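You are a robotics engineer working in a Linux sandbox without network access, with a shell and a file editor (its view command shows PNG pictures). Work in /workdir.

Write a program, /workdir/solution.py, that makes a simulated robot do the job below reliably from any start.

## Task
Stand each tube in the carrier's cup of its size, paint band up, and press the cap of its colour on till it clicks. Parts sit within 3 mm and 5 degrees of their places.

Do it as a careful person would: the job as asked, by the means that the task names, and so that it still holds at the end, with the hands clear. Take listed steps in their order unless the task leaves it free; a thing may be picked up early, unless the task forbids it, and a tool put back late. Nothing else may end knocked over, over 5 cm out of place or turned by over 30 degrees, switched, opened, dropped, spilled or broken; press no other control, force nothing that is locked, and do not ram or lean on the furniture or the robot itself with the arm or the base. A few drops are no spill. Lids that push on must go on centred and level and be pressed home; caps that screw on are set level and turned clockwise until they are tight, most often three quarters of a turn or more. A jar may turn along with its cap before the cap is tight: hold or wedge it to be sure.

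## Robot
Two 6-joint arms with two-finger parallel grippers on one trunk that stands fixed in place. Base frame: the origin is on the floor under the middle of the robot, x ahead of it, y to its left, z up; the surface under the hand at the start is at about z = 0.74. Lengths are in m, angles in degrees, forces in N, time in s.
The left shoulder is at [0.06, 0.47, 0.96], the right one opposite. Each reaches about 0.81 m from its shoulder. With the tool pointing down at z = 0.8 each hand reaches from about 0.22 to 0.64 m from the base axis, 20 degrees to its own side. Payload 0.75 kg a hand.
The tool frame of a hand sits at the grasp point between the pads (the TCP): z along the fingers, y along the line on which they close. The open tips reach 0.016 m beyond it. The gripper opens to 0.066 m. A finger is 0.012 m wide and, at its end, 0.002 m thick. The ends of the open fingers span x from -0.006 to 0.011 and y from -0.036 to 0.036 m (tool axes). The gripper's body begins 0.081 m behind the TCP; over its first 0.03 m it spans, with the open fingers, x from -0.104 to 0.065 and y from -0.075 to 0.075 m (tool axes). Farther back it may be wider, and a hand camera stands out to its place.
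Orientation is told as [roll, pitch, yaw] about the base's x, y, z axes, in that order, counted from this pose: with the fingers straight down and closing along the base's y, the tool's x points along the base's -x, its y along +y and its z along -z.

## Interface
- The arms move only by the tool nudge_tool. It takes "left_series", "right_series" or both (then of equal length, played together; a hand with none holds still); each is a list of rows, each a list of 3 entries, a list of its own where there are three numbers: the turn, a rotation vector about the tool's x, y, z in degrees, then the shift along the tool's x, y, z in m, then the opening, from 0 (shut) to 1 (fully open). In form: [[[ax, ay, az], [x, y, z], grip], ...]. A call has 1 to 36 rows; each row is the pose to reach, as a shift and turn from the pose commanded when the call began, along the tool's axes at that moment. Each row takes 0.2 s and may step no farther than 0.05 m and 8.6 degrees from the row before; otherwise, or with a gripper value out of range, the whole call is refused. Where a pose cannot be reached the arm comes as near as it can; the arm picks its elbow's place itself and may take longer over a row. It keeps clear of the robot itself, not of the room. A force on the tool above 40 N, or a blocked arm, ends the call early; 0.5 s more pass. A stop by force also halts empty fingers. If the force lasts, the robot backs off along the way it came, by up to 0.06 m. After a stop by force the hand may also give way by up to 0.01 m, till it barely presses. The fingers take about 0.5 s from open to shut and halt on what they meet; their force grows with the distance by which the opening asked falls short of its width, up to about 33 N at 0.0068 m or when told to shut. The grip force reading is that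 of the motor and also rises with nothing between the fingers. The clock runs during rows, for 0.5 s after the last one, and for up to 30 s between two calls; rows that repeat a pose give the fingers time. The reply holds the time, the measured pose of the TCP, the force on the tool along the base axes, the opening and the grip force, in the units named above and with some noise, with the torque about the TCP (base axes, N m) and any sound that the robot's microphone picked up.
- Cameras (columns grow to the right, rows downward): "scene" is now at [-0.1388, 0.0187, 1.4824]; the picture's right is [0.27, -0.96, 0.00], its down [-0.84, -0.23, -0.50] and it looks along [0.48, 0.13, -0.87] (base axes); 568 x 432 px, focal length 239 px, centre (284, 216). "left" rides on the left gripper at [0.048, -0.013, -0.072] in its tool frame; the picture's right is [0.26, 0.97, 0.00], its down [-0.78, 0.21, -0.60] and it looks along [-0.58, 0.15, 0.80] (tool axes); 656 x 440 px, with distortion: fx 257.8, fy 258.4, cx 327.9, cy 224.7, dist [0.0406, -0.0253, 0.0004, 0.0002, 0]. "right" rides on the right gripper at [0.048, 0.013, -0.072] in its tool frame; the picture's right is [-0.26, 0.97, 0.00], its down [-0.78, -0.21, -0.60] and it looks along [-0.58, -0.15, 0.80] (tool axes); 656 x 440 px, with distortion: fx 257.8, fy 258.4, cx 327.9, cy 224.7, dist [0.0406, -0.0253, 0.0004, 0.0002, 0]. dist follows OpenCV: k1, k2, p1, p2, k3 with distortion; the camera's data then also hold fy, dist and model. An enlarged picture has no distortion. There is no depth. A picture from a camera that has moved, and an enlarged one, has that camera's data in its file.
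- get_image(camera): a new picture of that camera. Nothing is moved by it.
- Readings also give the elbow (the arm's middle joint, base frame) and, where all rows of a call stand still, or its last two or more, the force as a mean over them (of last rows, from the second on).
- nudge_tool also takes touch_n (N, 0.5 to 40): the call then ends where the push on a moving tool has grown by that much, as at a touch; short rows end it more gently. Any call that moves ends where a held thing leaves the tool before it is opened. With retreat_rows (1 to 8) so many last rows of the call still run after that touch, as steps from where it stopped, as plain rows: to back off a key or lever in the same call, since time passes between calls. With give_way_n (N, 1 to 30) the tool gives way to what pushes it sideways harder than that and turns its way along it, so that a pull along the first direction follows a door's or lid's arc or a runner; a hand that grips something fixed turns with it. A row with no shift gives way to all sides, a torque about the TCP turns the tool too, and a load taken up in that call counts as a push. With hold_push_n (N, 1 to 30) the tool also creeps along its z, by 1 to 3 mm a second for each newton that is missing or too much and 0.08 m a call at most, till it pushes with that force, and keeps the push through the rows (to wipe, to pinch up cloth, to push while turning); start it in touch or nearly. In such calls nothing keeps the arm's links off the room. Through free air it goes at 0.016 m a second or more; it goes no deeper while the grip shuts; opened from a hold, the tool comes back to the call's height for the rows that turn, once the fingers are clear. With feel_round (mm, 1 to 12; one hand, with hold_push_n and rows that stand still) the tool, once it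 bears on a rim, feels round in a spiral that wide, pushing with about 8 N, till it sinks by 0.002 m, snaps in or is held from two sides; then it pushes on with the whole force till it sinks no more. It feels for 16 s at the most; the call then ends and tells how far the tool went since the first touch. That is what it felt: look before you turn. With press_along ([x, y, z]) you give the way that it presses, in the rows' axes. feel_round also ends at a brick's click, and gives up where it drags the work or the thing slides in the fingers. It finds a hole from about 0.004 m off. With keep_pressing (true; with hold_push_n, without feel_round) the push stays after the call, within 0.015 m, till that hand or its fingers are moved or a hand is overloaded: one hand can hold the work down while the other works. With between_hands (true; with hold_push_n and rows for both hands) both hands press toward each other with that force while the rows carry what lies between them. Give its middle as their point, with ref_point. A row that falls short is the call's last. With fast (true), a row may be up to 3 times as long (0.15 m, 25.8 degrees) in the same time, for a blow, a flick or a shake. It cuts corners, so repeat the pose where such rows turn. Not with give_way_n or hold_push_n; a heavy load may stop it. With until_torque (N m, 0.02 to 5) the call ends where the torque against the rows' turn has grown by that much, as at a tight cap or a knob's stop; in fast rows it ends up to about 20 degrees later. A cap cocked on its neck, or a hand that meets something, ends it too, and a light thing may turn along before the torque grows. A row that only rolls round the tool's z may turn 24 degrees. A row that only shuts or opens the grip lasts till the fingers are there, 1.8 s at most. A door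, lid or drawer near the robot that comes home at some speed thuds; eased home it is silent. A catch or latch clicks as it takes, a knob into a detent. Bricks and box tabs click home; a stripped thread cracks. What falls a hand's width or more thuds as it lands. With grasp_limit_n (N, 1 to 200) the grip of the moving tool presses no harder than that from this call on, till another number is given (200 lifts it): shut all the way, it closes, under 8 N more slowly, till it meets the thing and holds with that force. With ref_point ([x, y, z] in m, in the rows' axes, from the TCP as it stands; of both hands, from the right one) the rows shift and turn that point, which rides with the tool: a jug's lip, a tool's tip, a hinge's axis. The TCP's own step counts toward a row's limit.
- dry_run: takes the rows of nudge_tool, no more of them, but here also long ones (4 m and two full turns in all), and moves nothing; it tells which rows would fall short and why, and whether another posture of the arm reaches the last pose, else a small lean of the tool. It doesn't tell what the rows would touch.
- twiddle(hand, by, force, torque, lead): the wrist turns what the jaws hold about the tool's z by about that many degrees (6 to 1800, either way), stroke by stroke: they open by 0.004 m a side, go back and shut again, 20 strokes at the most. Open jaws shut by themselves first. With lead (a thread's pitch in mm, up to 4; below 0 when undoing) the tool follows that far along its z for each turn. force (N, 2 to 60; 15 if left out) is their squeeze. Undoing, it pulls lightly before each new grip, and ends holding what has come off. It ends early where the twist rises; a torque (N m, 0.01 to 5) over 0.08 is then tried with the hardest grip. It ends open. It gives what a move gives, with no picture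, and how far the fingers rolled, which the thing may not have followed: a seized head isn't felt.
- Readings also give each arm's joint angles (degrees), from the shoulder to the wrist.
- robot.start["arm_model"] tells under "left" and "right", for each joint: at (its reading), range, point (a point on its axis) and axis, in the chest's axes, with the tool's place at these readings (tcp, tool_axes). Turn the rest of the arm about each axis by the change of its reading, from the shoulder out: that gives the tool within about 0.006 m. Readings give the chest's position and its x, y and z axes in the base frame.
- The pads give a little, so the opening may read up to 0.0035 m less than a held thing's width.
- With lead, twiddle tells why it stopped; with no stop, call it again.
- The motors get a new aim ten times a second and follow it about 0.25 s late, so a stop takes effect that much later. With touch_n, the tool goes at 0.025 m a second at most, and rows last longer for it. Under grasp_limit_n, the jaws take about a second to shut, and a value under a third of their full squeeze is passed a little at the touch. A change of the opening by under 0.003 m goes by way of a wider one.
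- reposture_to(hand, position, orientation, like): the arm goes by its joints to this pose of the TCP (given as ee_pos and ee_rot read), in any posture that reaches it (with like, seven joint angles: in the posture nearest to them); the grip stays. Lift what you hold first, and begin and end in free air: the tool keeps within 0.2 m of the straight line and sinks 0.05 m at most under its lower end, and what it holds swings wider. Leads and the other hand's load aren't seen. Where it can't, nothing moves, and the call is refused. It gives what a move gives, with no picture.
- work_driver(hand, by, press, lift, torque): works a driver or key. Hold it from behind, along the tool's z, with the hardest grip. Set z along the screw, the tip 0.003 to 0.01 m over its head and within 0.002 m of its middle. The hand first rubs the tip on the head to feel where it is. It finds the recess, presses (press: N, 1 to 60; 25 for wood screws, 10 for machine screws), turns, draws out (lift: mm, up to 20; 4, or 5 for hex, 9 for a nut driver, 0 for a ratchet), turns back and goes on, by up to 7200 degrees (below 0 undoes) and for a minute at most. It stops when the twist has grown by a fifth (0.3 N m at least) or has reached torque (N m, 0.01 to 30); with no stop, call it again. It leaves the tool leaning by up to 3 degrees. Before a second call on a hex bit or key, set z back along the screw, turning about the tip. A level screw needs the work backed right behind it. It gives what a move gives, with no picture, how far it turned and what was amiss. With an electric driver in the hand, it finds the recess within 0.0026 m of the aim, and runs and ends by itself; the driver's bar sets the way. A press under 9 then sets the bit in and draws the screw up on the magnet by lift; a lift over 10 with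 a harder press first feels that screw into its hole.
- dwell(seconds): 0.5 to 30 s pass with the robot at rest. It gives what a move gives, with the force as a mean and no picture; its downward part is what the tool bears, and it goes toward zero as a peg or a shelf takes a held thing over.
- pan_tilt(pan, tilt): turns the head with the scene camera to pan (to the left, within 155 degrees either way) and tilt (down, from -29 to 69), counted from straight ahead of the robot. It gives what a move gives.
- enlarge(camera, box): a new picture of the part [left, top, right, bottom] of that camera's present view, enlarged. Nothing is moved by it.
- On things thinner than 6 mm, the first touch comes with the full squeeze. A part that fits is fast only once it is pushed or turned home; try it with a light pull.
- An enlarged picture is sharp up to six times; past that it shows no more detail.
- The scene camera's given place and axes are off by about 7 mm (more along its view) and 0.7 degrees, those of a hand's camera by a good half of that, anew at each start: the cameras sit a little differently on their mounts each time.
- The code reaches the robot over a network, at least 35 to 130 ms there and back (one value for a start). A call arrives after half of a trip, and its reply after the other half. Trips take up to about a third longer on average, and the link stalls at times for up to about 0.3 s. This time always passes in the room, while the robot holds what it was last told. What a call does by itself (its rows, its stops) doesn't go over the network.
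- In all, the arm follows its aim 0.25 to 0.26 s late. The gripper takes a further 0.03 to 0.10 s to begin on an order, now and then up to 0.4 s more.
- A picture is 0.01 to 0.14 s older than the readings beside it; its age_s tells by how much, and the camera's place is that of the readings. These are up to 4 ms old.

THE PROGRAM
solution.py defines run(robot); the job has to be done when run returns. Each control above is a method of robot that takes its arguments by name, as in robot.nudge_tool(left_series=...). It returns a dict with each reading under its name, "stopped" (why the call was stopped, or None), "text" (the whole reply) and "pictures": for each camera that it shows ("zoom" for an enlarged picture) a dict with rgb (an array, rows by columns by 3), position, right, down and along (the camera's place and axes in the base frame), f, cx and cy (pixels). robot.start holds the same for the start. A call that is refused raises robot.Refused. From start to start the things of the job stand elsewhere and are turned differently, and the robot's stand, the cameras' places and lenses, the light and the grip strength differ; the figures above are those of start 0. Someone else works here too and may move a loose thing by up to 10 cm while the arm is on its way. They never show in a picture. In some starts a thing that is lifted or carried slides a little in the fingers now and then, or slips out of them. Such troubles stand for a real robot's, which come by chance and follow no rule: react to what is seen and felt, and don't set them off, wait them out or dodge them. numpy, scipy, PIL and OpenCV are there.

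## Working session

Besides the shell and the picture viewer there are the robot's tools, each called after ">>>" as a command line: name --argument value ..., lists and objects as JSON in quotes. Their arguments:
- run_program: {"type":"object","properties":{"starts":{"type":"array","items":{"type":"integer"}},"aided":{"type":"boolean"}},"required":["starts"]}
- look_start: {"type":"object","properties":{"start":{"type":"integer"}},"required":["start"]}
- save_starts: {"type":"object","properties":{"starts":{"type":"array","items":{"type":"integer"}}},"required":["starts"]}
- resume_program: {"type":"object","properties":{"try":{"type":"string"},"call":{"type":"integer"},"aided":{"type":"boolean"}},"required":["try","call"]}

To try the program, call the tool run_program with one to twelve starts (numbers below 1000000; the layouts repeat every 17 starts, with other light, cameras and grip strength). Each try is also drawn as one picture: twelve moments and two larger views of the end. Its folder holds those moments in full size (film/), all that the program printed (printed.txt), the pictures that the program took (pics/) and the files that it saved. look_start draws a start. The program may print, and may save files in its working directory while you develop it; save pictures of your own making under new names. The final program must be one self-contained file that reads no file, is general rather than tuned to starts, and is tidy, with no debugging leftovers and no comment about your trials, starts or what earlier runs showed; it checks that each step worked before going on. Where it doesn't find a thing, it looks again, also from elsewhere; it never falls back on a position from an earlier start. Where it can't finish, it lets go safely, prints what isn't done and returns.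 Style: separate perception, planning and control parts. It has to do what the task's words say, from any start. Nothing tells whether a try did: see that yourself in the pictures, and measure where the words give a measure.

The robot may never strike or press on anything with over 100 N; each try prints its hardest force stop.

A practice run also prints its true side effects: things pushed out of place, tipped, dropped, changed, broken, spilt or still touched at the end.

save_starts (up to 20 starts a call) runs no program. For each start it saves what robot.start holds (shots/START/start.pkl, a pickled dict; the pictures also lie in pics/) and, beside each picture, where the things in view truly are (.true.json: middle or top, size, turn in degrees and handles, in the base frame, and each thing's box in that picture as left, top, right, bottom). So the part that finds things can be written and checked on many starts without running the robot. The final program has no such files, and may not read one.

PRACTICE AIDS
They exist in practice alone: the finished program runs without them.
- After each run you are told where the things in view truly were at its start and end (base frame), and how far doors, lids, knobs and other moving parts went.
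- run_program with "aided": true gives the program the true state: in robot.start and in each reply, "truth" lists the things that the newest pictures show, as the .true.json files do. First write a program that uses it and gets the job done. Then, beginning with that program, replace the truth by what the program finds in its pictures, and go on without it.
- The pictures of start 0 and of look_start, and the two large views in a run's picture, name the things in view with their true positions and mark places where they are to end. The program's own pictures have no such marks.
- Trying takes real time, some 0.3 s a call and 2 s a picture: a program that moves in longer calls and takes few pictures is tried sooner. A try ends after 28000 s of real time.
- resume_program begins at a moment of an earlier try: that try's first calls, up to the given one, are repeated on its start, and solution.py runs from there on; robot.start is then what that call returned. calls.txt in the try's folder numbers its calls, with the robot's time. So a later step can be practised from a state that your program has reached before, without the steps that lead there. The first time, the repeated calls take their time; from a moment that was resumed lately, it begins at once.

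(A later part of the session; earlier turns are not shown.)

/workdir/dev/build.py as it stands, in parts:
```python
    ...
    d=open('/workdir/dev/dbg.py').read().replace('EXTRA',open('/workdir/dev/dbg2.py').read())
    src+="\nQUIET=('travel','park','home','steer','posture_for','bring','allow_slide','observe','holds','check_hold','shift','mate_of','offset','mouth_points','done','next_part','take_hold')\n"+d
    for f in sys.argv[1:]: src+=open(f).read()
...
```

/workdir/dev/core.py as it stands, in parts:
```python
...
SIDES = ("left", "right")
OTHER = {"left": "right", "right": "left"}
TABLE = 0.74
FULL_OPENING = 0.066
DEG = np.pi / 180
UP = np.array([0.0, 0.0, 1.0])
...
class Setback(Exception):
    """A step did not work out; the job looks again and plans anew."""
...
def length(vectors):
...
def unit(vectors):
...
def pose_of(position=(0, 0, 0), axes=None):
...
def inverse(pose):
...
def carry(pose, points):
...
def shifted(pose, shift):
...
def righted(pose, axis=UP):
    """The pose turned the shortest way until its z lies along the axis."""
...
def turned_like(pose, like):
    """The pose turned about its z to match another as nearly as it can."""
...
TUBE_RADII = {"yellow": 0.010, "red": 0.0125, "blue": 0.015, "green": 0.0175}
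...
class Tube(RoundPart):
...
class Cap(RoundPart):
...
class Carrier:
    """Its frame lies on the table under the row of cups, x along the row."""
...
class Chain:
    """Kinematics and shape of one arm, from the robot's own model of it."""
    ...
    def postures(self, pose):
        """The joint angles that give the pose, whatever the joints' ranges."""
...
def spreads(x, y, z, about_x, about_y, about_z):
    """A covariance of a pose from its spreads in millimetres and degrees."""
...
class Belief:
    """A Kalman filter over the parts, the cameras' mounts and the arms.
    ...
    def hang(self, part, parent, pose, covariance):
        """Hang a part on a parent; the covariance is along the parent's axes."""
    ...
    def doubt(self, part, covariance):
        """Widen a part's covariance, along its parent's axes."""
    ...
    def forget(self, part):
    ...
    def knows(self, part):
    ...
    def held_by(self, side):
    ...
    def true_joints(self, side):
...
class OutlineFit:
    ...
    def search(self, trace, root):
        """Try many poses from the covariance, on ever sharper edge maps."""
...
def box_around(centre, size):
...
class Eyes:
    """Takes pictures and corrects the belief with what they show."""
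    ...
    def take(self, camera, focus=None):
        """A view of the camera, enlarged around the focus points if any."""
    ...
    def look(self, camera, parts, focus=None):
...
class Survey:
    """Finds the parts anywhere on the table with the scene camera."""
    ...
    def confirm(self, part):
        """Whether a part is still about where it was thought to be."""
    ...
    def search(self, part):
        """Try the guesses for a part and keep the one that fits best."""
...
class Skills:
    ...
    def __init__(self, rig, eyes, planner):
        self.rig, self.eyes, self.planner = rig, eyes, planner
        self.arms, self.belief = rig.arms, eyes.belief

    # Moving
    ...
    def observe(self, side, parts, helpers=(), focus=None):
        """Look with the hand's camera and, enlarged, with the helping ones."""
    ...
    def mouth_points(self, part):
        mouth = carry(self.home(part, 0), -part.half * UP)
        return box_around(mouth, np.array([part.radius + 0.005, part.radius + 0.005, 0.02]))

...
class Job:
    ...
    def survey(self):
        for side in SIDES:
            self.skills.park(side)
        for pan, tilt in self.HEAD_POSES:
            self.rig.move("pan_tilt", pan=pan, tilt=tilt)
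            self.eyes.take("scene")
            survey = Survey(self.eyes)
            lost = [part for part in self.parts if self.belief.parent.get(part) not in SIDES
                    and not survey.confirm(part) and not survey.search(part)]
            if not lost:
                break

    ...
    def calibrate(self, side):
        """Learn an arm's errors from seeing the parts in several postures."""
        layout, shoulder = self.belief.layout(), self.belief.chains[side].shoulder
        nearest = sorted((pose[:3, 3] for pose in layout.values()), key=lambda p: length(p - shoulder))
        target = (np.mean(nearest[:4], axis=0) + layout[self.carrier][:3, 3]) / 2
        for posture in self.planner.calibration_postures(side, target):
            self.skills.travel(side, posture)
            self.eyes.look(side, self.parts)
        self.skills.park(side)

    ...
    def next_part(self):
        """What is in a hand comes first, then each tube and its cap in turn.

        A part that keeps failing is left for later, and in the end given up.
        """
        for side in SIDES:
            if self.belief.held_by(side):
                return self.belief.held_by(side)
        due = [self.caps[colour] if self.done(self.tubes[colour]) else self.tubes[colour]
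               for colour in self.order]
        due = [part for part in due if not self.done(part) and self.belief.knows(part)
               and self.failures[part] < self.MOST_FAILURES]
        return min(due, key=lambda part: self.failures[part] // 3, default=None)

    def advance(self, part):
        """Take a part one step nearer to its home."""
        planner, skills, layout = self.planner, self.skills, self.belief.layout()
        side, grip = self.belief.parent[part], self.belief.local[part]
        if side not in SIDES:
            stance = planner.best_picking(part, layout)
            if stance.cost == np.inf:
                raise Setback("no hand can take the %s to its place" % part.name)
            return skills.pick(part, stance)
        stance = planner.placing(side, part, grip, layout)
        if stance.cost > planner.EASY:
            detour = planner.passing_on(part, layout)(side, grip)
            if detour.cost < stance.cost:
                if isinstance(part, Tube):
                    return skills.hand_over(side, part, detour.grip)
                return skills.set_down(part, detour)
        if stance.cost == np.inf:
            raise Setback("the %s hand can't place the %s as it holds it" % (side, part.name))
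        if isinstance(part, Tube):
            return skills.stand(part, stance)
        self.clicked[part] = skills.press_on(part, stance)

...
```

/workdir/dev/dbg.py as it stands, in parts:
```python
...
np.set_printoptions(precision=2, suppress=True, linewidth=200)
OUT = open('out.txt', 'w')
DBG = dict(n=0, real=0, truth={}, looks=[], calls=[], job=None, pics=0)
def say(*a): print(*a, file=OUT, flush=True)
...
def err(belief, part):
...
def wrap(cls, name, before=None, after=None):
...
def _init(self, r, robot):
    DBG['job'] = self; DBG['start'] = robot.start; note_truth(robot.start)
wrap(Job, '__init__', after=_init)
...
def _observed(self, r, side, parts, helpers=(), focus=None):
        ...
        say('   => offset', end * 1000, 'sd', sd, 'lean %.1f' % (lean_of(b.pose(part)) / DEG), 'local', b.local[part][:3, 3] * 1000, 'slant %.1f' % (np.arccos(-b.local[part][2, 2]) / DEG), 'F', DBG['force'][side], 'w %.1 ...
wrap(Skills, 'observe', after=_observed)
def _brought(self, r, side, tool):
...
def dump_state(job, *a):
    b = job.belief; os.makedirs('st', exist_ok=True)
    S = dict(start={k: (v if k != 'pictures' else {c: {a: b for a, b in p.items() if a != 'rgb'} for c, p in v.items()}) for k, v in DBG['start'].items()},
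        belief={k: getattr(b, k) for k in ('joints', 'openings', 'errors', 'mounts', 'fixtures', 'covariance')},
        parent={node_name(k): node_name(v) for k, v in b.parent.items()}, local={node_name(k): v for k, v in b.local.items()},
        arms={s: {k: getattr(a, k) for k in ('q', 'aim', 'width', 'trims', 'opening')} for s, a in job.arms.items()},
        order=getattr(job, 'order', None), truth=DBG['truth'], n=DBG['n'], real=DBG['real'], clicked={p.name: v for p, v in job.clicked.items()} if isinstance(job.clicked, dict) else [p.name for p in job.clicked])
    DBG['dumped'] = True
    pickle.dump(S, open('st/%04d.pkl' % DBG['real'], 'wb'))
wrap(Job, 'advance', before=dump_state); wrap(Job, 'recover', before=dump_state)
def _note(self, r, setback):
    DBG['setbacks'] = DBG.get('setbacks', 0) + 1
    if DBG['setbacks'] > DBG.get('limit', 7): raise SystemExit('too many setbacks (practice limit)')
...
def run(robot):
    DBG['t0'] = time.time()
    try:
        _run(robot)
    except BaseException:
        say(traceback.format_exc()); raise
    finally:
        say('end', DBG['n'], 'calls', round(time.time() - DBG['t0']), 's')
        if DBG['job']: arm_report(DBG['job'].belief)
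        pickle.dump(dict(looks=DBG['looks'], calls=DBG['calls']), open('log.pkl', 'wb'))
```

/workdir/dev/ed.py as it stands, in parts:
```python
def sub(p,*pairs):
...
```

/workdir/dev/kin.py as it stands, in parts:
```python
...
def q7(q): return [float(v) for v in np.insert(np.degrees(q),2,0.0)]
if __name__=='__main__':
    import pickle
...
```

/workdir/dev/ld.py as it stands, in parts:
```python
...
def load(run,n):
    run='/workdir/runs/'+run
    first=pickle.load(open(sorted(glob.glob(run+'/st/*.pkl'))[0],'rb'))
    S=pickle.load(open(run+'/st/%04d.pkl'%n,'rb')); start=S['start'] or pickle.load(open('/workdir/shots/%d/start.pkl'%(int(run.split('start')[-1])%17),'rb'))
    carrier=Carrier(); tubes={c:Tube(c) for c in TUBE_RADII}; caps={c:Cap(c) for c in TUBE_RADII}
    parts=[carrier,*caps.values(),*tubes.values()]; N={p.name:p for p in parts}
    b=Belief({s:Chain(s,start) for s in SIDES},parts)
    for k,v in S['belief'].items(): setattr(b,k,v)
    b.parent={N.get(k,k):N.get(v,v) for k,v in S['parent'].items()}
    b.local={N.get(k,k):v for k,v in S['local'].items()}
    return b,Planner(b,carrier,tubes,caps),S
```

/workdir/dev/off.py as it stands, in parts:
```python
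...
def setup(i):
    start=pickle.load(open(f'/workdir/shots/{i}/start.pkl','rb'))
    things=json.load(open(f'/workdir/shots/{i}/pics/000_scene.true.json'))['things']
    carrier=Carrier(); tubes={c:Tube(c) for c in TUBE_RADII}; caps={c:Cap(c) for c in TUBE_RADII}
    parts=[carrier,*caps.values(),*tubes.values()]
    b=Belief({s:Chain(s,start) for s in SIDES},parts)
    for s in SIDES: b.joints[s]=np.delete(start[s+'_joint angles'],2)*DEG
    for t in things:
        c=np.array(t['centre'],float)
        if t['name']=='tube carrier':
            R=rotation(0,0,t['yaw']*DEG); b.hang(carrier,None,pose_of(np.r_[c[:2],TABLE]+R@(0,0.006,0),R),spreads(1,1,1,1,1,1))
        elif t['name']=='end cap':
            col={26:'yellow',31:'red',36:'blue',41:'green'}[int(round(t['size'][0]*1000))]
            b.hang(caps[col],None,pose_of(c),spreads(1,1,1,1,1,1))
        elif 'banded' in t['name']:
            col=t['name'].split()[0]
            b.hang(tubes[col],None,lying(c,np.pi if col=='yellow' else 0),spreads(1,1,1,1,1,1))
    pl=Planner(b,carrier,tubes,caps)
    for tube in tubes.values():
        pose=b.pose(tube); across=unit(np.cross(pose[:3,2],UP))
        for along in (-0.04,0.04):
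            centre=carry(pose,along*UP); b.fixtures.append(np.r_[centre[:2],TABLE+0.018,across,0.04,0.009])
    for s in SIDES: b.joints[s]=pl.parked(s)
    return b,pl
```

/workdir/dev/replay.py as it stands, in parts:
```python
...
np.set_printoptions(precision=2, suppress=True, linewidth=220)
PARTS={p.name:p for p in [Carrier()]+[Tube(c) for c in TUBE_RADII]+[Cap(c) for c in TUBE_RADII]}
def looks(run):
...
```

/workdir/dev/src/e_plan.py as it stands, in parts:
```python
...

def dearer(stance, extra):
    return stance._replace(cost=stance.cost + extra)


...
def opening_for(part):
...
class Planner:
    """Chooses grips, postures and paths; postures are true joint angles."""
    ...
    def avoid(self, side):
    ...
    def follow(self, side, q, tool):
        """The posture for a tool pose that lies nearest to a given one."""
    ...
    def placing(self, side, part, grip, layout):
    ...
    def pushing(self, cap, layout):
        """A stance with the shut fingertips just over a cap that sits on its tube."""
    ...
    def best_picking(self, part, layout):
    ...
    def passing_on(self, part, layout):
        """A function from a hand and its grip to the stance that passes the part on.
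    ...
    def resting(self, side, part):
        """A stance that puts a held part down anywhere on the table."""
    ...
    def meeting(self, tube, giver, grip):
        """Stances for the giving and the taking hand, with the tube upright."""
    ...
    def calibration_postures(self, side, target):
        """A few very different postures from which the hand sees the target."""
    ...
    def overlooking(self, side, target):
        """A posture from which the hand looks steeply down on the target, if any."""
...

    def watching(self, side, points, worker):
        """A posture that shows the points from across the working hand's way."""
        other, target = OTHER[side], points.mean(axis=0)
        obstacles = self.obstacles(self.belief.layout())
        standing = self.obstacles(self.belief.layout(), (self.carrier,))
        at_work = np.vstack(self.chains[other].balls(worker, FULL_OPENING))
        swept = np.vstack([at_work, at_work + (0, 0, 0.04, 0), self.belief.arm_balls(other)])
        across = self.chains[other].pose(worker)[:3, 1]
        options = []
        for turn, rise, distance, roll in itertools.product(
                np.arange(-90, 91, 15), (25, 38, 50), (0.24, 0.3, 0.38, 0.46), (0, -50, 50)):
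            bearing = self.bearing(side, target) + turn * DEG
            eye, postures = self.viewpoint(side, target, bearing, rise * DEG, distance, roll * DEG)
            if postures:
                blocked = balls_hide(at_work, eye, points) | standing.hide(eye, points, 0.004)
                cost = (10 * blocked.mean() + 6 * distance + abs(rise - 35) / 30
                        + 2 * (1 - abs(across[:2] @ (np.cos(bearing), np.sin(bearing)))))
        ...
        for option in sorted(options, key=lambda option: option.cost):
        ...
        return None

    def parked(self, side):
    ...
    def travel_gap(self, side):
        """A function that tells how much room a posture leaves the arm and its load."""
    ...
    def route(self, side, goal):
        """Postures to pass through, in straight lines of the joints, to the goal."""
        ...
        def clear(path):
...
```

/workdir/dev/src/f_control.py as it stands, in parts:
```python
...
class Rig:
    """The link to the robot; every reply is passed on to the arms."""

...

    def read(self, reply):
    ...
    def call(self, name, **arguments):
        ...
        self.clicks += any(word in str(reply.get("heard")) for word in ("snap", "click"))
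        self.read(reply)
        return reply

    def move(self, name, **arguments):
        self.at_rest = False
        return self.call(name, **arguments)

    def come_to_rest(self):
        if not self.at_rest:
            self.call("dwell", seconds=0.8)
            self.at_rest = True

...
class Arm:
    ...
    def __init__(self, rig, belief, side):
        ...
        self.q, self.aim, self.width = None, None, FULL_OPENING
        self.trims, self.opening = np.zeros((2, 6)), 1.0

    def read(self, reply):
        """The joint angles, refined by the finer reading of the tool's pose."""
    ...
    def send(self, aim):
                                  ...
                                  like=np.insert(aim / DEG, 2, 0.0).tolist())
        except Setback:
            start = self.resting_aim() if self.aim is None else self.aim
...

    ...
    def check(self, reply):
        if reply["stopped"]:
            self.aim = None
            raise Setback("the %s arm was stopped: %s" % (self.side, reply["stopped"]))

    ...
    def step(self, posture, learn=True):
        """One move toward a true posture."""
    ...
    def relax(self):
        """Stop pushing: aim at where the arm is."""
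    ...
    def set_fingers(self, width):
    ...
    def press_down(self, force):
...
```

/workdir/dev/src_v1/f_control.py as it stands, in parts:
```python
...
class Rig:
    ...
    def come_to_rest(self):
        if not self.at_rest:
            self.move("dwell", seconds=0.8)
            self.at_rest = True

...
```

```bash
cd /workdir/dev; python3 - <<'E'
from ed import *
sub('src/f_control.py',
('''        self.read(reply)
        return reply

    def move(self, name, **arguments):
        self.at_rest = False
        return self.call(name, **arguments)
''','''        return reply

    def move(self, name, **arguments):
        reply = self.call(name, **arguments)
        self.at_rest = False
        self.read(reply)
        return reply
'''),
('''            self.call("dwell", seconds=0.8)''','''            self.move("dwell", seconds=0.8)'''),
('''    """The link to the robot; every reply is passed on to the arms."""''','''    """The link to the robot; it passes readings on to the arms and counts clicks."""'''))
E
cat > src/g_skills.py <<'E'
# --------------------------------------------------------------------------
# Control: moves guided by sight
# --------------------------------------------------------------------------

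class Skills:
    """Picking a part, passing it on, fitting it and letting it go."""

    SLIDE = spreads(0.5, 0.05, 0.5, 0.1, 0.8, 0.1)
    GRASP = spreads(1.5, 0.3, 1.5, 0.6, 2, 0.6)
    PLAY = spreads(0.5, 0.5, 0.3, 0.7, 0.7, 0)
    SNUG = spreads(0.2, 0.2, 0.7, 0.5, 0.5, 0)
    HOVER_GAPS = (0.022, 0.014, 0.009, 0.006, 0.0045, 0.0035, 0.0025)
    ALIGNED = {Tube: 0.0009, Cap: 0.0007}
    TRIES = 5

    def __init__(self, rig, eyes, planner):
        self.rig, self.eyes, self.planner = rig, eyes, planner
        self.arms, self.belief = rig.arms, eyes.belief

    # Moving

    def travel(self, side, posture):
        self.arms[side].travel(self.planner.route(side, posture))
        self.allow_slide(side, 4)

    def park(self, side):
        posture = self.planner.parked(side)
        if np.max(np.abs(posture - self.belief.true_joints(side))) > 6 * DEG:
            self.travel(side, posture)

    def posture_for(self, side, tool, near):
        posture = self.planner.follow(side, near, tool)
        if posture is None or np.max(np.abs(posture - near)) > 50 * DEG:
            raise Setback("the %s arm can't reach there" % side)
        return posture

    def bring(self, side, tool):
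        self.arms[side].step(self.posture_for(side, tool, self.belief.true_joints(side)))

    def shift(self, side, way):
        start, count = self.belief.pose(side), int(length(way) / 0.031) + 1
        for share in np.arange(1, count + 1) / count:
            self.bring(side, shifted(start, share * way))

    def steer(self, side, part, goal):
        """One step that takes the held part toward a pose."""
        goal = turned_like(goal, self.belief.pose(part))
        self.bring(side, goal @ inverse(self.belief.local[part]))

    def allow_slide(self, side, scale=1):
        held = self.belief.held_by(side)
        if held:
            self.belief.doubt(held, scale ** 2 * self.SLIDE)

    def overlook(self, side, target):
        """Take a hand to where it looks down on the target; false if it can't."""
        self.park(OTHER[side])
        posture = self.planner.overlooking(side, target)
        if posture is not None:
            self.travel(side, posture)
        return posture is not None

    def inspect(self, part):
        """Look at a part from close by, with the nearer hand."""
        place = self.belief.pose(part)[:3, 3]
        side = "left" if place[1] > 0 else "right"
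        if self.overlook(side, place):
            self.eyes.look(side, self.belief.parts)

    # Gripping

    def holds(self, side, part):
        return -0.005 < self.arms[side].width - 2 * part.radius < 0.002

    def check_hold(self, side, part):
        if not self.holds(side, part):
            raise Setback("the %s hand doesn't hold the %s" % (side, part.name))

    def approach(self, part, stance, way_out):
        """Come into a stance against the way out, looking as the hand nears."""
        side, hand = stance.side, self.belief.chains[stance.side].pose(stance.q)

        def tool(distance):
            pose = turned_like(self.belief.pose(part), hand @ stance.grip)
            return shifted(pose @ inverse(stance.grip), distance * way_out)

        self.travel(side, self.posture_for(side, tool(Planner.LIFT), stance.q))
        for distance in (0.038, 0.014, 0):
            self.eyes.observe(side, [part])
            self.bring(side, tool(distance))

    def grasp(self, part, stance, way_out):
        """Shut the fingers on a part, which then rides centred between them."""
        side = stance.side
        self.arms[side].set_fingers(opening_for(part))
        self.approach(part, stance, way_out)
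        self.arms[side].set_fingers(0)
        self.check_hold(side, part)
        hand = self.belief.pose(side)
        local = inverse(hand) @ self.belief.pose(part)
        local = righted(local, unit(local[:3, 2] * (1, 0, 1)))
        local[1, 3] = 0
        self.belief.hang(part, side, hand @ local, self.GRASP)

    def look_at_load(self, side, part):
        self.check_hold(side, part)
        self.allow_slide(side, 2)
        self.eyes.observe(side, [part])

    def pick(self, part, stance):
        self.park(OTHER[stance.side])
        self.grasp(part, stance, UP)
        self.shift(stance.side, Planner.LIFT * UP)
        self.look_at_load(stance.side, part)

    def hand_over(self, giver, tube, grip):
        taker = OTHER[giver]
        giving, taking = self.planner.meeting(tube, giver, grip)
        self.park(taker)
        self.travel(giver, giving.q)
        self.look_at_load(giver, tube)
        self.grasp(tube, taking, -self.belief.chains[taker].pose(taking.q)[:3, 2])
        self.arms[giver].set_fingers(opening_for(tube))
        self.shift(giver, -Planner.LIFT * self.belief.pose(giver)[:3, 2])
        self.look_at_load(taker, tube)

    def set_down(self, part, stance):
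        side = stance.side
        tool = self.belief.chains[side].pose(stance.q)
        rest = tool @ stance.grip
        self.park(OTHER[side])
        self.travel(side, self.posture_for(side, shifted(tool, Planner.LIFT * UP), stance.q))
        for height in (0.03, 0.008, 0.001):
            self.look_at_load(side, part)
            self.steer(side, part, shifted(rest, height * UP))
        self.let_go(side, part, None, rest, spreads(3, 3, 2, 0.5, 0.5, 2))

    def let_go(self, side, part, parent, pose, covariance):
        """Open, draw back and see that the part has stayed."""
        self.arms[side].set_fingers(opening_for(part))
        self.belief.hang(part, parent, pose, covariance)
        self.shift(side, Planner.LIFT * UP)
        self.eyes.observe(side, [part], ["scene"], box_around(pose[:3, 3], 0.07))

    def back_off(self, side):
        """After a setback: stop pushing, see what the hand holds and draw it clear."""
        arm, held = self.arms[side], self.belief.held_by(side)
        if arm.stopped:
            arm.relax()
        if held and not self.holds(side, held):
            self.belief.forget(held)
        if not self.belief.held_by(side) and arm.opening == 0:
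            arm.set_fingers(min(arm.width + 0.02, FULL_OPENING))
        if self.planner.travel_gap(side)(self.belief.true_joints(side)) < 0.015:
            hand = self.belief.pose(side)
            self.shift(side, Planner.LIFT * (-hand[:3, 2] if hand[2, 3] > TABLE + 0.22 else UP))

    # Fitting a tube into its cup or a cap onto its tube

    def over_mouth(self, part, gap):
        """The part's pose with its lower end so far above its mate's mouth."""
        return part.home(self.belief.layout()) @ pose_of((part.depth + gap) * UP)

    def offset(self, part):
        """How far the part's lower end is beside the mouth, and above it."""
        end = carry(inverse(self.over_mouth(part, 0)) @ self.belief.pose(part), -part.half * UP)
        return length(end[:2]), end[2] + part.half

    def mouth(self, part):
        return carry(self.over_mouth(part, 0), -part.half * UP)

    def take_places(self, part, stance):
        """Carry the part high over its home and call the other hand to watch.

        Returns a function that looks at the part and its mate from all sides.
        """
        side, other = stance.side, OTHER[stance.side]
        self.park(other)
        self.travel(side, self.planner.waiting(part, stance))
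        around = np.array([part.radius + 0.005, part.radius + 0.005, 0.02])
        post = self.planner.watching(other, box_around(self.mouth(part), around), stance.q)
        if post is not None:
            self.travel(other, post)
        helpers = ["scene"] if post is None else [other, "scene"]

        def watch(slide=1):
            self.check_hold(side, part)
            self.allow_slide(side, slide)
            focus = box_around(self.mouth(part), np.array([0.04, 0.04, 0.085]))
            self.eyes.observe(side, [part.mate, part], helpers, focus)

        return watch

    def hover(self, side, part, watch):
        """Come down in steps until the part hangs just over the mouth."""
        def aligned(scale):
            beside, above = self.offset(part)
            return beside < scale * self.ALIGNED[type(part)] and above < 0.007

        for gap in np.arange(self.offset(part)[1] - 0.025, self.HOVER_GAPS[0] + 0.005, -0.025):
            self.steer(side, part, self.over_mouth(part, gap))
        for gap in self.HOVER_GAPS:
            self.steer(side, part, self.over_mouth(part, gap))
            if gap in (self.HOVER_GAPS[1], self.HOVER_GAPS[-1]) or aligned(1):
                watch()
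                if aligned(1.2):
                    return True
        return aligned(1.6)

    def enter(self, side, part, watch):
        """Lower the part into or over its mate; false if it doesn't follow."""
        for gap in (-0.002, -0.006):
            self.steer(side, part, self.over_mouth(part, gap))
        watch(slide=3)
        beside, above = self.offset(part)
        if beside > 0.0022 or above > -0.003:
            return False
        count = int(part.depth / 0.008) + 1
        for gap in np.linspace(-0.006, 0.002 - part.depth, count + 1)[1:]:
            self.steer(side, part, self.over_mouth(part, gap))
        watch(slide=3)
        return self.offset(part)[1] < 0.007 - part.depth

    def mate(self, part, stance):
        side, watch = stance.side, self.take_places(part, stance)
        watch()
        for _ in range(self.TRIES):
            if self.hover(side, part, watch) and self.enter(side, part, watch):
                return
            self.shift(side, (0.028 - self.offset(part)[1]) * UP)
            watch(slide=3)
        raise Setback("the %s won't go home" % part.name)

    def stand(self, tube, stance):
        self.mate(tube, stance)
        self.let_go(stance.side, tube, tube.mate, tube.home(self.belief.layout()), self.PLAY)

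    def press(self, side, cap, forces, clicks):
        """Press ever harder until a click has been heard since the count given."""
        for force in forces:
            if self.rig.clicks == clicks:
                self.arms[side].press_down(force)
        if self.rig.clicks > clicks:
            self.clicked.add(cap)
        self.arms[side].relax()
        self.belief.doubt(cap.mate, self.PLAY)

    def press_on(self, cap, stance):
        clicks = self.rig.clicks
        self.clicked.discard(cap)
        self.mate(cap, stance)
        self.press(stance.side, cap, (12, 16, 20), clicks)
        self.let_go(stance.side, cap, cap.mate, cap.home(self.belief.layout()), self.SNUG)

    def push_home(self, cap, stance):
        """Press with the shut fingertips on a cap that sits on its tube."""
        side = stance.side
        self.park(OTHER[side])
        self.arms[side].set_fingers(0)
        self.approach(cap, stance, UP)
        self.press(side, cap, (10, 18, 26, 30), self.rig.clicks)
        self.belief.hang(cap, cap.mate, cap.home(self.belief.layout()), self.SNUG)
        self.shift(side, Planner.LIFT * UP)
        if cap not in self.clicked:
            raise Setback("the %s didn't click" % cap.name)


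E
cat > src/h_job.py <<'E'
# --------------------------------------------------------------------------
# The job
# --------------------------------------------------------------------------

class Job:
    """Takes one part after another home, and takes stock after any setback."""

    HEAD_POSES = ((0, 50), (14, 55), (-14, 45))
    LOOKOUTS = ((0.38, 0.12), (0.62, 0.12), (0.62, 0.4), (0.38, 0.4))
    MOST_STEPS, MOST_FAILURES = 80, 9

    def __init__(self, robot):
        self.carrier = Carrier()
        self.tubes = [Tube(colour, self.carrier) for colour in TUBE_RADII]
        self.caps = [Cap(tube) for tube in self.tubes]
        self.parts = [self.carrier, *self.tubes, *self.caps]
        self.belief = Belief({side: Chain(side, robot.start) for side in SIDES}, self.parts)
        self.rig = Rig(robot, self.belief)
        self.eyes = Eyes(self.rig, self.belief)
        self.planner = Planner(self.belief, self.carrier)
        self.skills = Skills(self.rig, self.eyes, self.planner)
        self.uncalibrated, self.order, self.failures = list(SIDES), (), Counter()

    # Taking stock

    def outlooks(self):
        """Points one camera after another at the table, and yields its name."""
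        for side in SIDES:
            self.skills.park(side)
        for pan, tilt in self.HEAD_POSES:
            self.rig.move("pan_tilt", pan=pan, tilt=tilt)
            self.eyes.take("scene")
            yield "scene"
        for side, (x, y) in itertools.product(SIDES, self.LOOKOUTS):
            if self.skills.overlook(side, np.array([x, y * self.belief.chains[side].sign, TABLE])):
                yield side

    def survey(self):
        """See or find each part that isn't in a hand, if need be from elsewhere."""
        belief = self.belief
        lost = [part for part in self.parts if belief.parent.get(part) not in SIDES]

        def located(survey, part):
            hangs_on_lost = part in belief.parent and not belief.knows(part)
            return not hangs_on_lost and (survey.confirm(part) or survey.search(part))

        for camera in self.outlooks():
            survey = Survey(self.eyes, camera)
            lost = [part for part in lost if not located(survey, part)]
            if not lost:
                break

    def calibrate(self, side):
        """Learn an arm's errors from seeing the parts in several postures."""
        layout, shoulder = self.belief.layout(), self.belief.chains[side].shoulder
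        places = sorted((pose[:3, 3] for pose in layout.values()), key=lambda p: length(p - shoulder))
        target = (np.mean(places[:4], axis=0) + layout[self.carrier][:3, 3]) / 2
        self.skills.park(OTHER[side])
        for posture in self.planner.calibration_postures(side, target):
            self.skills.travel(side, posture)
            self.eyes.look(side, self.parts)

    def note_rack(self):
        """The tubes start out on two rails, which stay in the way."""
        for tube in filter(self.belief.knows, self.tubes):
            pose = self.belief.pose(tube)
            across = unit(np.cross(pose[:3, 2], UP))
            for along in (-0.04, 0.04):
                centre = carry(pose, along * UP)
                self.belief.fixtures.append(np.r_[centre[:2], TABLE + 0.018, across, 0.04, 0.009])

    def take_stock(self):
        for side in SIDES:
            self.skills.back_off(side)
        self.survey()
        if not self.belief.knows(self.carrier):
            raise Setback("the carrier isn't to be found")
        while self.uncalibrated:
            self.calibrate(self.uncalibrated[0])
            self.uncalibrated.pop(0)
        if not self.belief.fixtures:
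            self.note_rack()
        self.order = self.planner.order([cap for cap in self.caps if not self.done(cap)])

    # Working

    def seated(self, part):
        return self.belief.knows(part) and self.belief.parent[part] is part.mate

    def done(self, part):
        return self.seated(part) and (isinstance(part, Tube) or part in self.skills.clicked)

    def next_part(self):
        """What is in a hand comes first, then each tube and its cap in turn.

        A part that keeps failing is left for later, and in the end given up.
        """
        for side in SIDES:
            held = self.belief.held_by(side)
            if held and self.failures[held] < 2 * self.MOST_FAILURES:
                return held
        due = [cap if self.done(cap.mate) else cap.mate for cap in self.order]
        due = [part for part in due if not self.done(part) and self.belief.knows(part)
               and self.failures[part] < self.MOST_FAILURES]
        return min(due, key=lambda part: self.failures[part] // 3, default=None)

    def fetch(self, part):
        stance = self.planner.best_picking(part, self.belief.layout())
        if stance.cost == np.inf:
            self.skills.inspect(part)
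            stance = self.planner.best_picking(part, self.belief.layout())
        self.skills.pick(part, possible(stance, "take the %s to its place" % part.name))

    def deliver(self, side, part):
        """Take a held part home, or pass it on if that is the easier way."""
        planner, skills = self.planner, self.skills
        layout, grip = self.belief.layout(), self.belief.local[part]
        direct = planner.placing(side, part, grip, layout)
        detour = planner.passing_on(part, layout)(side, grip) if direct.cost > planner.EASY else direct
        if detour.cost < direct.cost and detour.side != side:
            skills.hand_over(side, part, detour.grip)
        elif detour.cost < direct.cost:
            skills.set_down(part, detour)
        else:
            fit = skills.stand if isinstance(part, Tube) else skills.press_on
            fit(part, possible(direct, "place the %s as it is held" % part.name))

    def put_away(self, side, part):
        stance = self.planner.resting(side, part)
        self.skills.set_down(part, possible(stance, "put the %s down" % part.name))

    def advance(self, part):
        """Take a part one step nearer to its home."""
        parent = self.belief.parent[part]
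        if parent is None:
            self.fetch(part)
        elif parent not in SIDES:
            stance = self.planner.pushing(part, self.belief.layout())
            self.skills.push_home(part, possible(stance, "press on the %s" % part.name))
        elif self.failures[part] < self.MOST_FAILURES and (
                isinstance(part, Tube) or self.done(part.mate)):
            self.deliver(parent, part)
        else:
            self.put_away(parent, part)

    def work(self):
        """Go on until, after a fresh look, nothing is left that can be done."""
        unsure = True
        for _ in range(self.MOST_STEPS):
            part = None
            try:
                if unsure:
                    self.take_stock()
                part = self.next_part()
                if part is None and unsure:
                    return
                unsure = part is None
                if part:
                    self.advance(part)
            except Setback as setback:
                self.note(part, setback)
                unsure = True
                if self.failures[None] > self.MOST_FAILURES:
                    return

    def note(self, part, setback):
        print("Setback:", setback)
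        self.failures[part] += 1
        for side in SIDES:
            self.planner.avoid(side)

    def finish(self):
        """Empty and clear the hands, and tell what is left undone."""
        for side in SIDES:
            try:
                self.skills.back_off(side)
                if self.belief.held_by(side):
                    self.put_away(side, self.belief.held_by(side))
                self.skills.park(side)
            except Setback as setback:
                print("The %s hand isn't clear: %s" % (side, setback))
        undone = [part.name for part in self.tubes + self.caps if not self.done(part)]
        print("Not done: " + ", ".join(undone) if undone else "All tubes stand and all caps clicked.")


def run(robot):
    job = Job(robot)
    job.work()
    job.finish()
E
python3 - <<'E'
from ed import *
sub('src/g_skills.py',("        self.arms, self.belief = rig.arms, eyes.belief\n","        self.arms, self.belief, self.clicked = rig.arms, eyes.belief, set()\n"))
sub('src/e_plan.py',('''def dearer(''','''def possible(stance, deed):
    if stance.cost == np.inf:
        raise Setback("there is no way to " + deed)
    return stance


def dearer('''),
('''    def watching(self''','''    def waiting(self, part, stance):
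        """A posture above a stance, with the part clear of any tube that stands."""
        tool, home = self.chains[stance.side].pose(stance.q), part.home(self.belief.layout())
        tops = [pose[2, 3] + other.half for other, pose in self.belief.layout().items()
                if self.belief.parent[other] in self.belief.parts]
        least = part.depth + 0.035
        highest = max([top + 0.015 - (home[2, 3] - part.half) for top in tops] + [least])
        posture = stance.q
        for rise in np.linspace(0, highest, 7):
            above = self.follow(stance.side, posture, shifted(tool, rise * UP))
            if above is None or np.max(np.abs(above - posture)) > 25 * DEG:
                if rise <= least:
                    raise Setback("the %s arm can't wait above the %s" % (stance.side, part.mate.name))
                break
            posture = above
        return posture

    def watching(self'''))
sub('src/f_control.py',
('''        self.trims, self.opening = np.zeros((2, 6)), 1.0
''','''        self.trims, self.opening, self.stopped = np.zeros((2, 6)), 1.0, False
'''),
('''        if reply["stopped"]:
            self.aim = None
''','''        self.stopped = bool(reply["stopped"])
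        if self.stopped:
            self.aim = None
'''))
# debug layer
sub('dbg.py',("wrap(Skills, 'observe', after=_observed)","wrap(Eyes, 'observe', after=lambda self, r, *a, **k: _observed(DBG['job'].skills, r, *a, **k))"),
("carry(self.home(part, 0), -part.half * UP)","self.mouth(part)"),
("for s, a in job.arms.items()","for s, a in job.rig.arms.items()"),
("order=getattr(job, 'order', None)","order=[c.colour for c in job.order]"),
("clicked={p.name: v for p, v in job.clicked.items()} if isinstance(job.clicked, dict) else [p.name for p in job.clicked])","clicked=[p.name for p in job.skills.clicked])"),
("wrap(Job, 'recover', before=dump_state)","wrap(Job, 'take_stock', before=dump_state)"),
("def _note(self, r, setback):","def _note(self, r, part, setback):"),
("    DBG['job'] = self; DBG['start']","    DBG.update(n=0, real=0, truth={}, looks=[], calls=[], setbacks=0)\n    DBG['job'] = self; DBG['start']"),
("    DBG['t0'] = time.time()\n","    global OUT\n    DBG['t0'] = time.time(); OUT = open('out.txt', 'w')\n"),
("OUT = open('out.txt', 'w')\nDBG","OUT = None\nDBG"))
sub('build.py',("'holds','check_hold','shift','mate_of','offset','mouth_points','done','next_part','take_hold')","'holds','check_hold','shift','over_mouth','offset','mouth','done','seated','next_part','look_at_load','approach','outlooks')"))
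for f in ('off.py','ld.py'):
    s=open(f).read()
    s=s.replace("tubes={c:Tube(c) for c in TUBE_RADII}; caps={c:Cap(c) for c in TUBE_RADII}","tubes={c:Tube(c,carrier) for c in TUBE_RADII}; caps={c:Cap(tubes[c]) for c in TUBE_RADII}")
    s=s.replace("parts=[carrier,*caps.values(),*tubes.values()]","parts=[carrier,*tubes.values(),*caps.values()]")
    s=s.replace("pl=Planner(b,carrier,tubes,caps)","pl=Planner(b,carrier); pl.tubes=tubes; pl.caps=caps").replace("return b,Planner(b,carrier,tubes,caps),S","pl=Planner(b,carrier); pl.tubes=tubes; pl.caps=caps; return b,pl,S")
    open(f,'w').write(s)
sub('replay.py',("PARTS={p.name:p for p in [Carrier()]+[Tube(c) for c in TUBE_RADII]+[Cap(c) for c in TUBE_RADII]}","_c=Carrier(); _t=[Tube(c,_c) for c in TUBE_RADII]; PARTS={p.name:p for p in [_c]+_t+[Cap(t) for t in _t]}"))
E
python3 build.py; python3 -m pyflakes core.py 2>&1 | head
cat > t14.py <<'E'
"""dry plan of the whole job on each layout"""
from off import *
import sys
def dry(b,pl,verbose=True):
    out=[]; ok=True
    order=pl.order(list(pl.caps.values()))
    for cap in order:
        for part in (cap.mate,cap):
            txt=part.name.replace(' ','')[:1]+part.name.split()[1][0]+':'
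            for k in range(6):
                L=b.layout(); side=b.parent[part]
                if side is None:
                    st=pl.best_picking(part,L)
                    if st.cost==np.inf: txt+='NOPICK'; ok=False; break
                    b.joints[st.side]=st.q; b.hang(part,st.side,b.pose(st.side)@st.grip,np.eye(6)); txt+='%s%.0f(%.1f)'%(st.side[0].upper(),np.arccos(-st.grip[2,2])/DEG,st.cost)
                    continue
                g=b.local[part]; d=pl.placing(side,part,g,L); t=pl.passing_on(part,L)(side,g) if d.cost>pl.EASY else d
                if t.cost<d.cost and t.side!=side:
                    gi,ta=pl.meeting(part,side,t.grip); b.joints[ta.side]=ta.q; b.hang(part,ta.side,b.pose(ta.side)@ta.grip,np.eye(6)); txt+='>H%.0f'%(np.arccos(-t.grip[2,2])/DEG); b.joints[side]=pl.parked(side)
                elif t.cost<d.cost:
                    b.hang(part,None,b.chains[side].pose(t.q)@t.grip,np.eye(6)); txt+='>T'
                elif d.cost==np.inf: txt+='NOPLACE'; ok=False; break
                else:
                    try: w=pl.waiting(part,d); txt+='[%.1f %d]'%(d.cost,1000*(b.chains[side].pose(w)[2,3]-b.chains[side].pose(d.q)[2,3]))
                    except Setback: txt+='NOWAIT'; ok=False
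                    break
            b.hang(part,part.mate,part.home(b.layout()),np.eye(6)); out.append(txt)
            for s in SIDES: b.joints[s]=pl.parked(s)
    return ok,' '.join(out)
if __name__=='__main__':
  for i in map(int,sys.argv[1:]):
    t=time.time(); b,pl=setup(i); ok,txt=dry(b,pl); print(i,ok,'%.0fs'%(time.time()-t),txt,flush=True)
E
(python3 t14.py 0 1 2 3 4 5 6 7 8 > /tmp/a.txt 2>&1 & python3 t14.py 9 10 11 12 13 14 15 16 > /tmp/b.txt 2>&1; wait); cat /tmp/a.txt /tmp/b.txt
```

```text
python3.13: No module named pyflakes
0 True 13s rt:L72(2.0)[0.1 72] rc:R30(0.3)[0.0 52] yt:L90(3.7)[0.3 148] yc:L30(0.3)[0.2 52] bt:L72(2.1)[0.6 148] bc:R30(0.3)[0.0 52] gt:L72(1.9)[0.8 148] gc:R30(0.1)[0.0 52]
1 True 8s gt:L72(1.4)[0.4 72] gc:L40(1.5)[0.0 52] bt:L72(1.5)[0.0 148] bc:R48(0.9)[0.0 52] rt:L72(2.0)[0.1 148] rc:R30(0.3)[0.0 52] yt:L80(3.2)[0.1 148] yc:R30(0.3)[0.0 52]
2 True 7s yt:L80(5.8)[1.8 71] yc:L55(5.2)[0.4 52] rt:L72(2.4)[0.4 148] rc:L40(0.7)[0.1 52] bt:L72(1.6)[0.1 148] bc:R30(0.3)[0.0 52] gt:L72(1.2)[0.1 148] gc:R30(0.3)[0.0 52]
3 True 8s yt:L80(5.9)[2.6 72] yc:R48(1.2)[0.4 52] rt:L72(2.5)[0.5 148] rc:R40(0.7)[0.0 52] bt:L72(1.6)[0.1 148] bc:R30(0.3)[0.0 52] gt:L72(1.2)[0.1 148] gc:R30(0.3)[0.0 52]
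4 True 10s gt:L72(8.6)>H72[2.1 72] gc:R55(3.2)[0.4 52] bt:L72(7.0)>H72[0.3 148] bc:R30(0.4)[0.2 52] rt:L72(6.8)>H72[0.0 148] rc:R30(0.3)[0.0 52] yt:L72(7.3)>H72[0.0 148] yc:R30(0.0)[0.0 52]
5 True 9s gt:L65(2.7)[1.1 72] gc:R40(0.7)[0.0 52] bt:L72(1.9)[0.4 148] bc:L30(0.0)[0.0 52] rt:L72(2.2)[0.3 148] rc:R30(0.4)[0.2 52] yt:L90(3.5)[0.0 148] yc:R30(0.5)[0.2 52]
6 True 12s yt:L80(3.4)[0.0 71] yc:R30(0.3)[0.0 52] gt:L72(1.5)[0.4 148] gc:R30(0.3)[0.0 52] bt:L72(2.1)[0.6 148] bc:R30(0.4)[0.2 52] rt:L72(2.8)[0.9 148] rc:R30(0.6)[0.4 52]
7 True 9s yt:L80(3.7)[0.7 72] yc:R40(0.8)[0.0 52] rt:L72(2.3)[0.4 148] rc:R30(0.3)[0.0 52] bt:L72(1.6)[0.0 148] bc:R30(0.2)[0.0 52] gt:L72(1.2)[0.1 148] gc:R30(0.3)[0.0 52]
8 True 8s yt:L80(8.6)>H72[1.1 72] yc:R48(1.5)[0.3 52] rt:L72(2.8)[0.9 148] rc:R40(0.7)[0.1 52] bt:L72(1.9)[0.4 148] bc:L30(0.0)[0.0 52] gt:L72(1.2)[0.1 148] gc:L30(0.3)[0.0 52]
9 True 8s yt:L80(3.4)[0.0 72] yc:R48(1.3)[0.0 52] rt:L72(2.5)[0.5 148] rc:R30(0.3)[0.1 52] bt:L72(2.2)[0.7 148] bc:R30(0.3)[0.0 52] gt:L72(3.4)[2.3 148] gc:R30(0.3)[0.0 52]
10 True 25s yt:L80(3.8)[0.0 72] yc:R30(5.5)>TL30(0.3)[0.0 52] bt:L72(1.7)[0.2 148] bc:R48(1.9)[1.2 52] rt:L72(2.3)[0.4 148] rc:R30(5.7)>TL30(0.6)[0.4 52] gt:L72(1.5)[0.4 148] gc:R30(0.3)[0.1 52]
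11 True 9s yt:L80(9.8)>H72[2.3 71] yc:R55(3.7)[0.5 52] rt:L72(7.1)>H72[0.4 148] rc:R40(0.7)[0.0 52] bt:L72(6.7)>H72[0.1 148] bc:R30(0.3)[0.0 52] gt:L72(6.4)>H72[0.0 148] gc:R30(0.3)[0.0 52]
12 True 12s rt:L72(2.0)[0.0 72] rc:R30(0.3)[0.0 52] yt:L90(5.5)[2.0 148] yc:R30(0.3)[0.0 52] bt:L72(1.5)[0.0 148] bc:R30(0.5)[0.2 52] gt:L72(1.1)[0.0 148] gc:R48(2.5)[1.8 52]
13 True 8s gt:L72(2.1)[1.0 72] gc:R48(1.3)[0.1 52] bt:L72(1.7)[0.2 148] bc:R40(0.7)[0.0 52] rt:L72(2.0)[0.0 148] rc:R30(0.3)[0.0 52] yt:L80(3.1)[0.0 148] yc:R30(0.1)[0.0 52]
14 True 11s yt:L72(7.2)>H72[0.0 71] yc:R30(0.3)[0.0 52] rt:L65(3.7)[1.1 148] rc:R30(0.4)[0.2 52] bt:L72(2.1)[0.5 148] bc:R30(0.5)[0.2 52] gt:L72(1.1)[0.0 148] gc:R30(0.5)[0.2 52]
15 True 28s bt:L72(1.6)[0.1 72] bc:L30(0.2)[0.0 52] gt:L72(1.5)[0.5 148] gc:R30(0.3)[0.0 52] yt:L80(3.2)[0.1 148] yc:R30(5.5)>TL30(0.1)[0.0 52] rt:L72(2.3)[0.3 148] rc:R15(5.9)>TL30(0.4)[0.4 52]
16 True 9s yt:L72(7.4)>H72[0.4 71] yc:R40(0.6)[0.0 52] rt:L72(7.0)>H72[0.2 148] rc:R30(0.3)[0.0 52] bt:L72(6.8)>H72[0.1 148] bc:R30(0.3)[0.1 52] gt:L72(1.5)[0.4 148] gc:R30(0.4)[0.1 52]
```

```bash
cd /workdir/dev; cat > stop_survey.py <<'E'

def _stop(self, r):
    for p in self.parts: say('  FINAL', p.name, err(self.belief, p) or 'LOST')
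    raise StopIteration
wrap(Job, 'survey', after=_stop)
_run2 = run
def run(robot):
    try: _run2(robot)
    except StopIteration: pass
E
python3 build.py stop_survey.py
```

```text
(no output)
```

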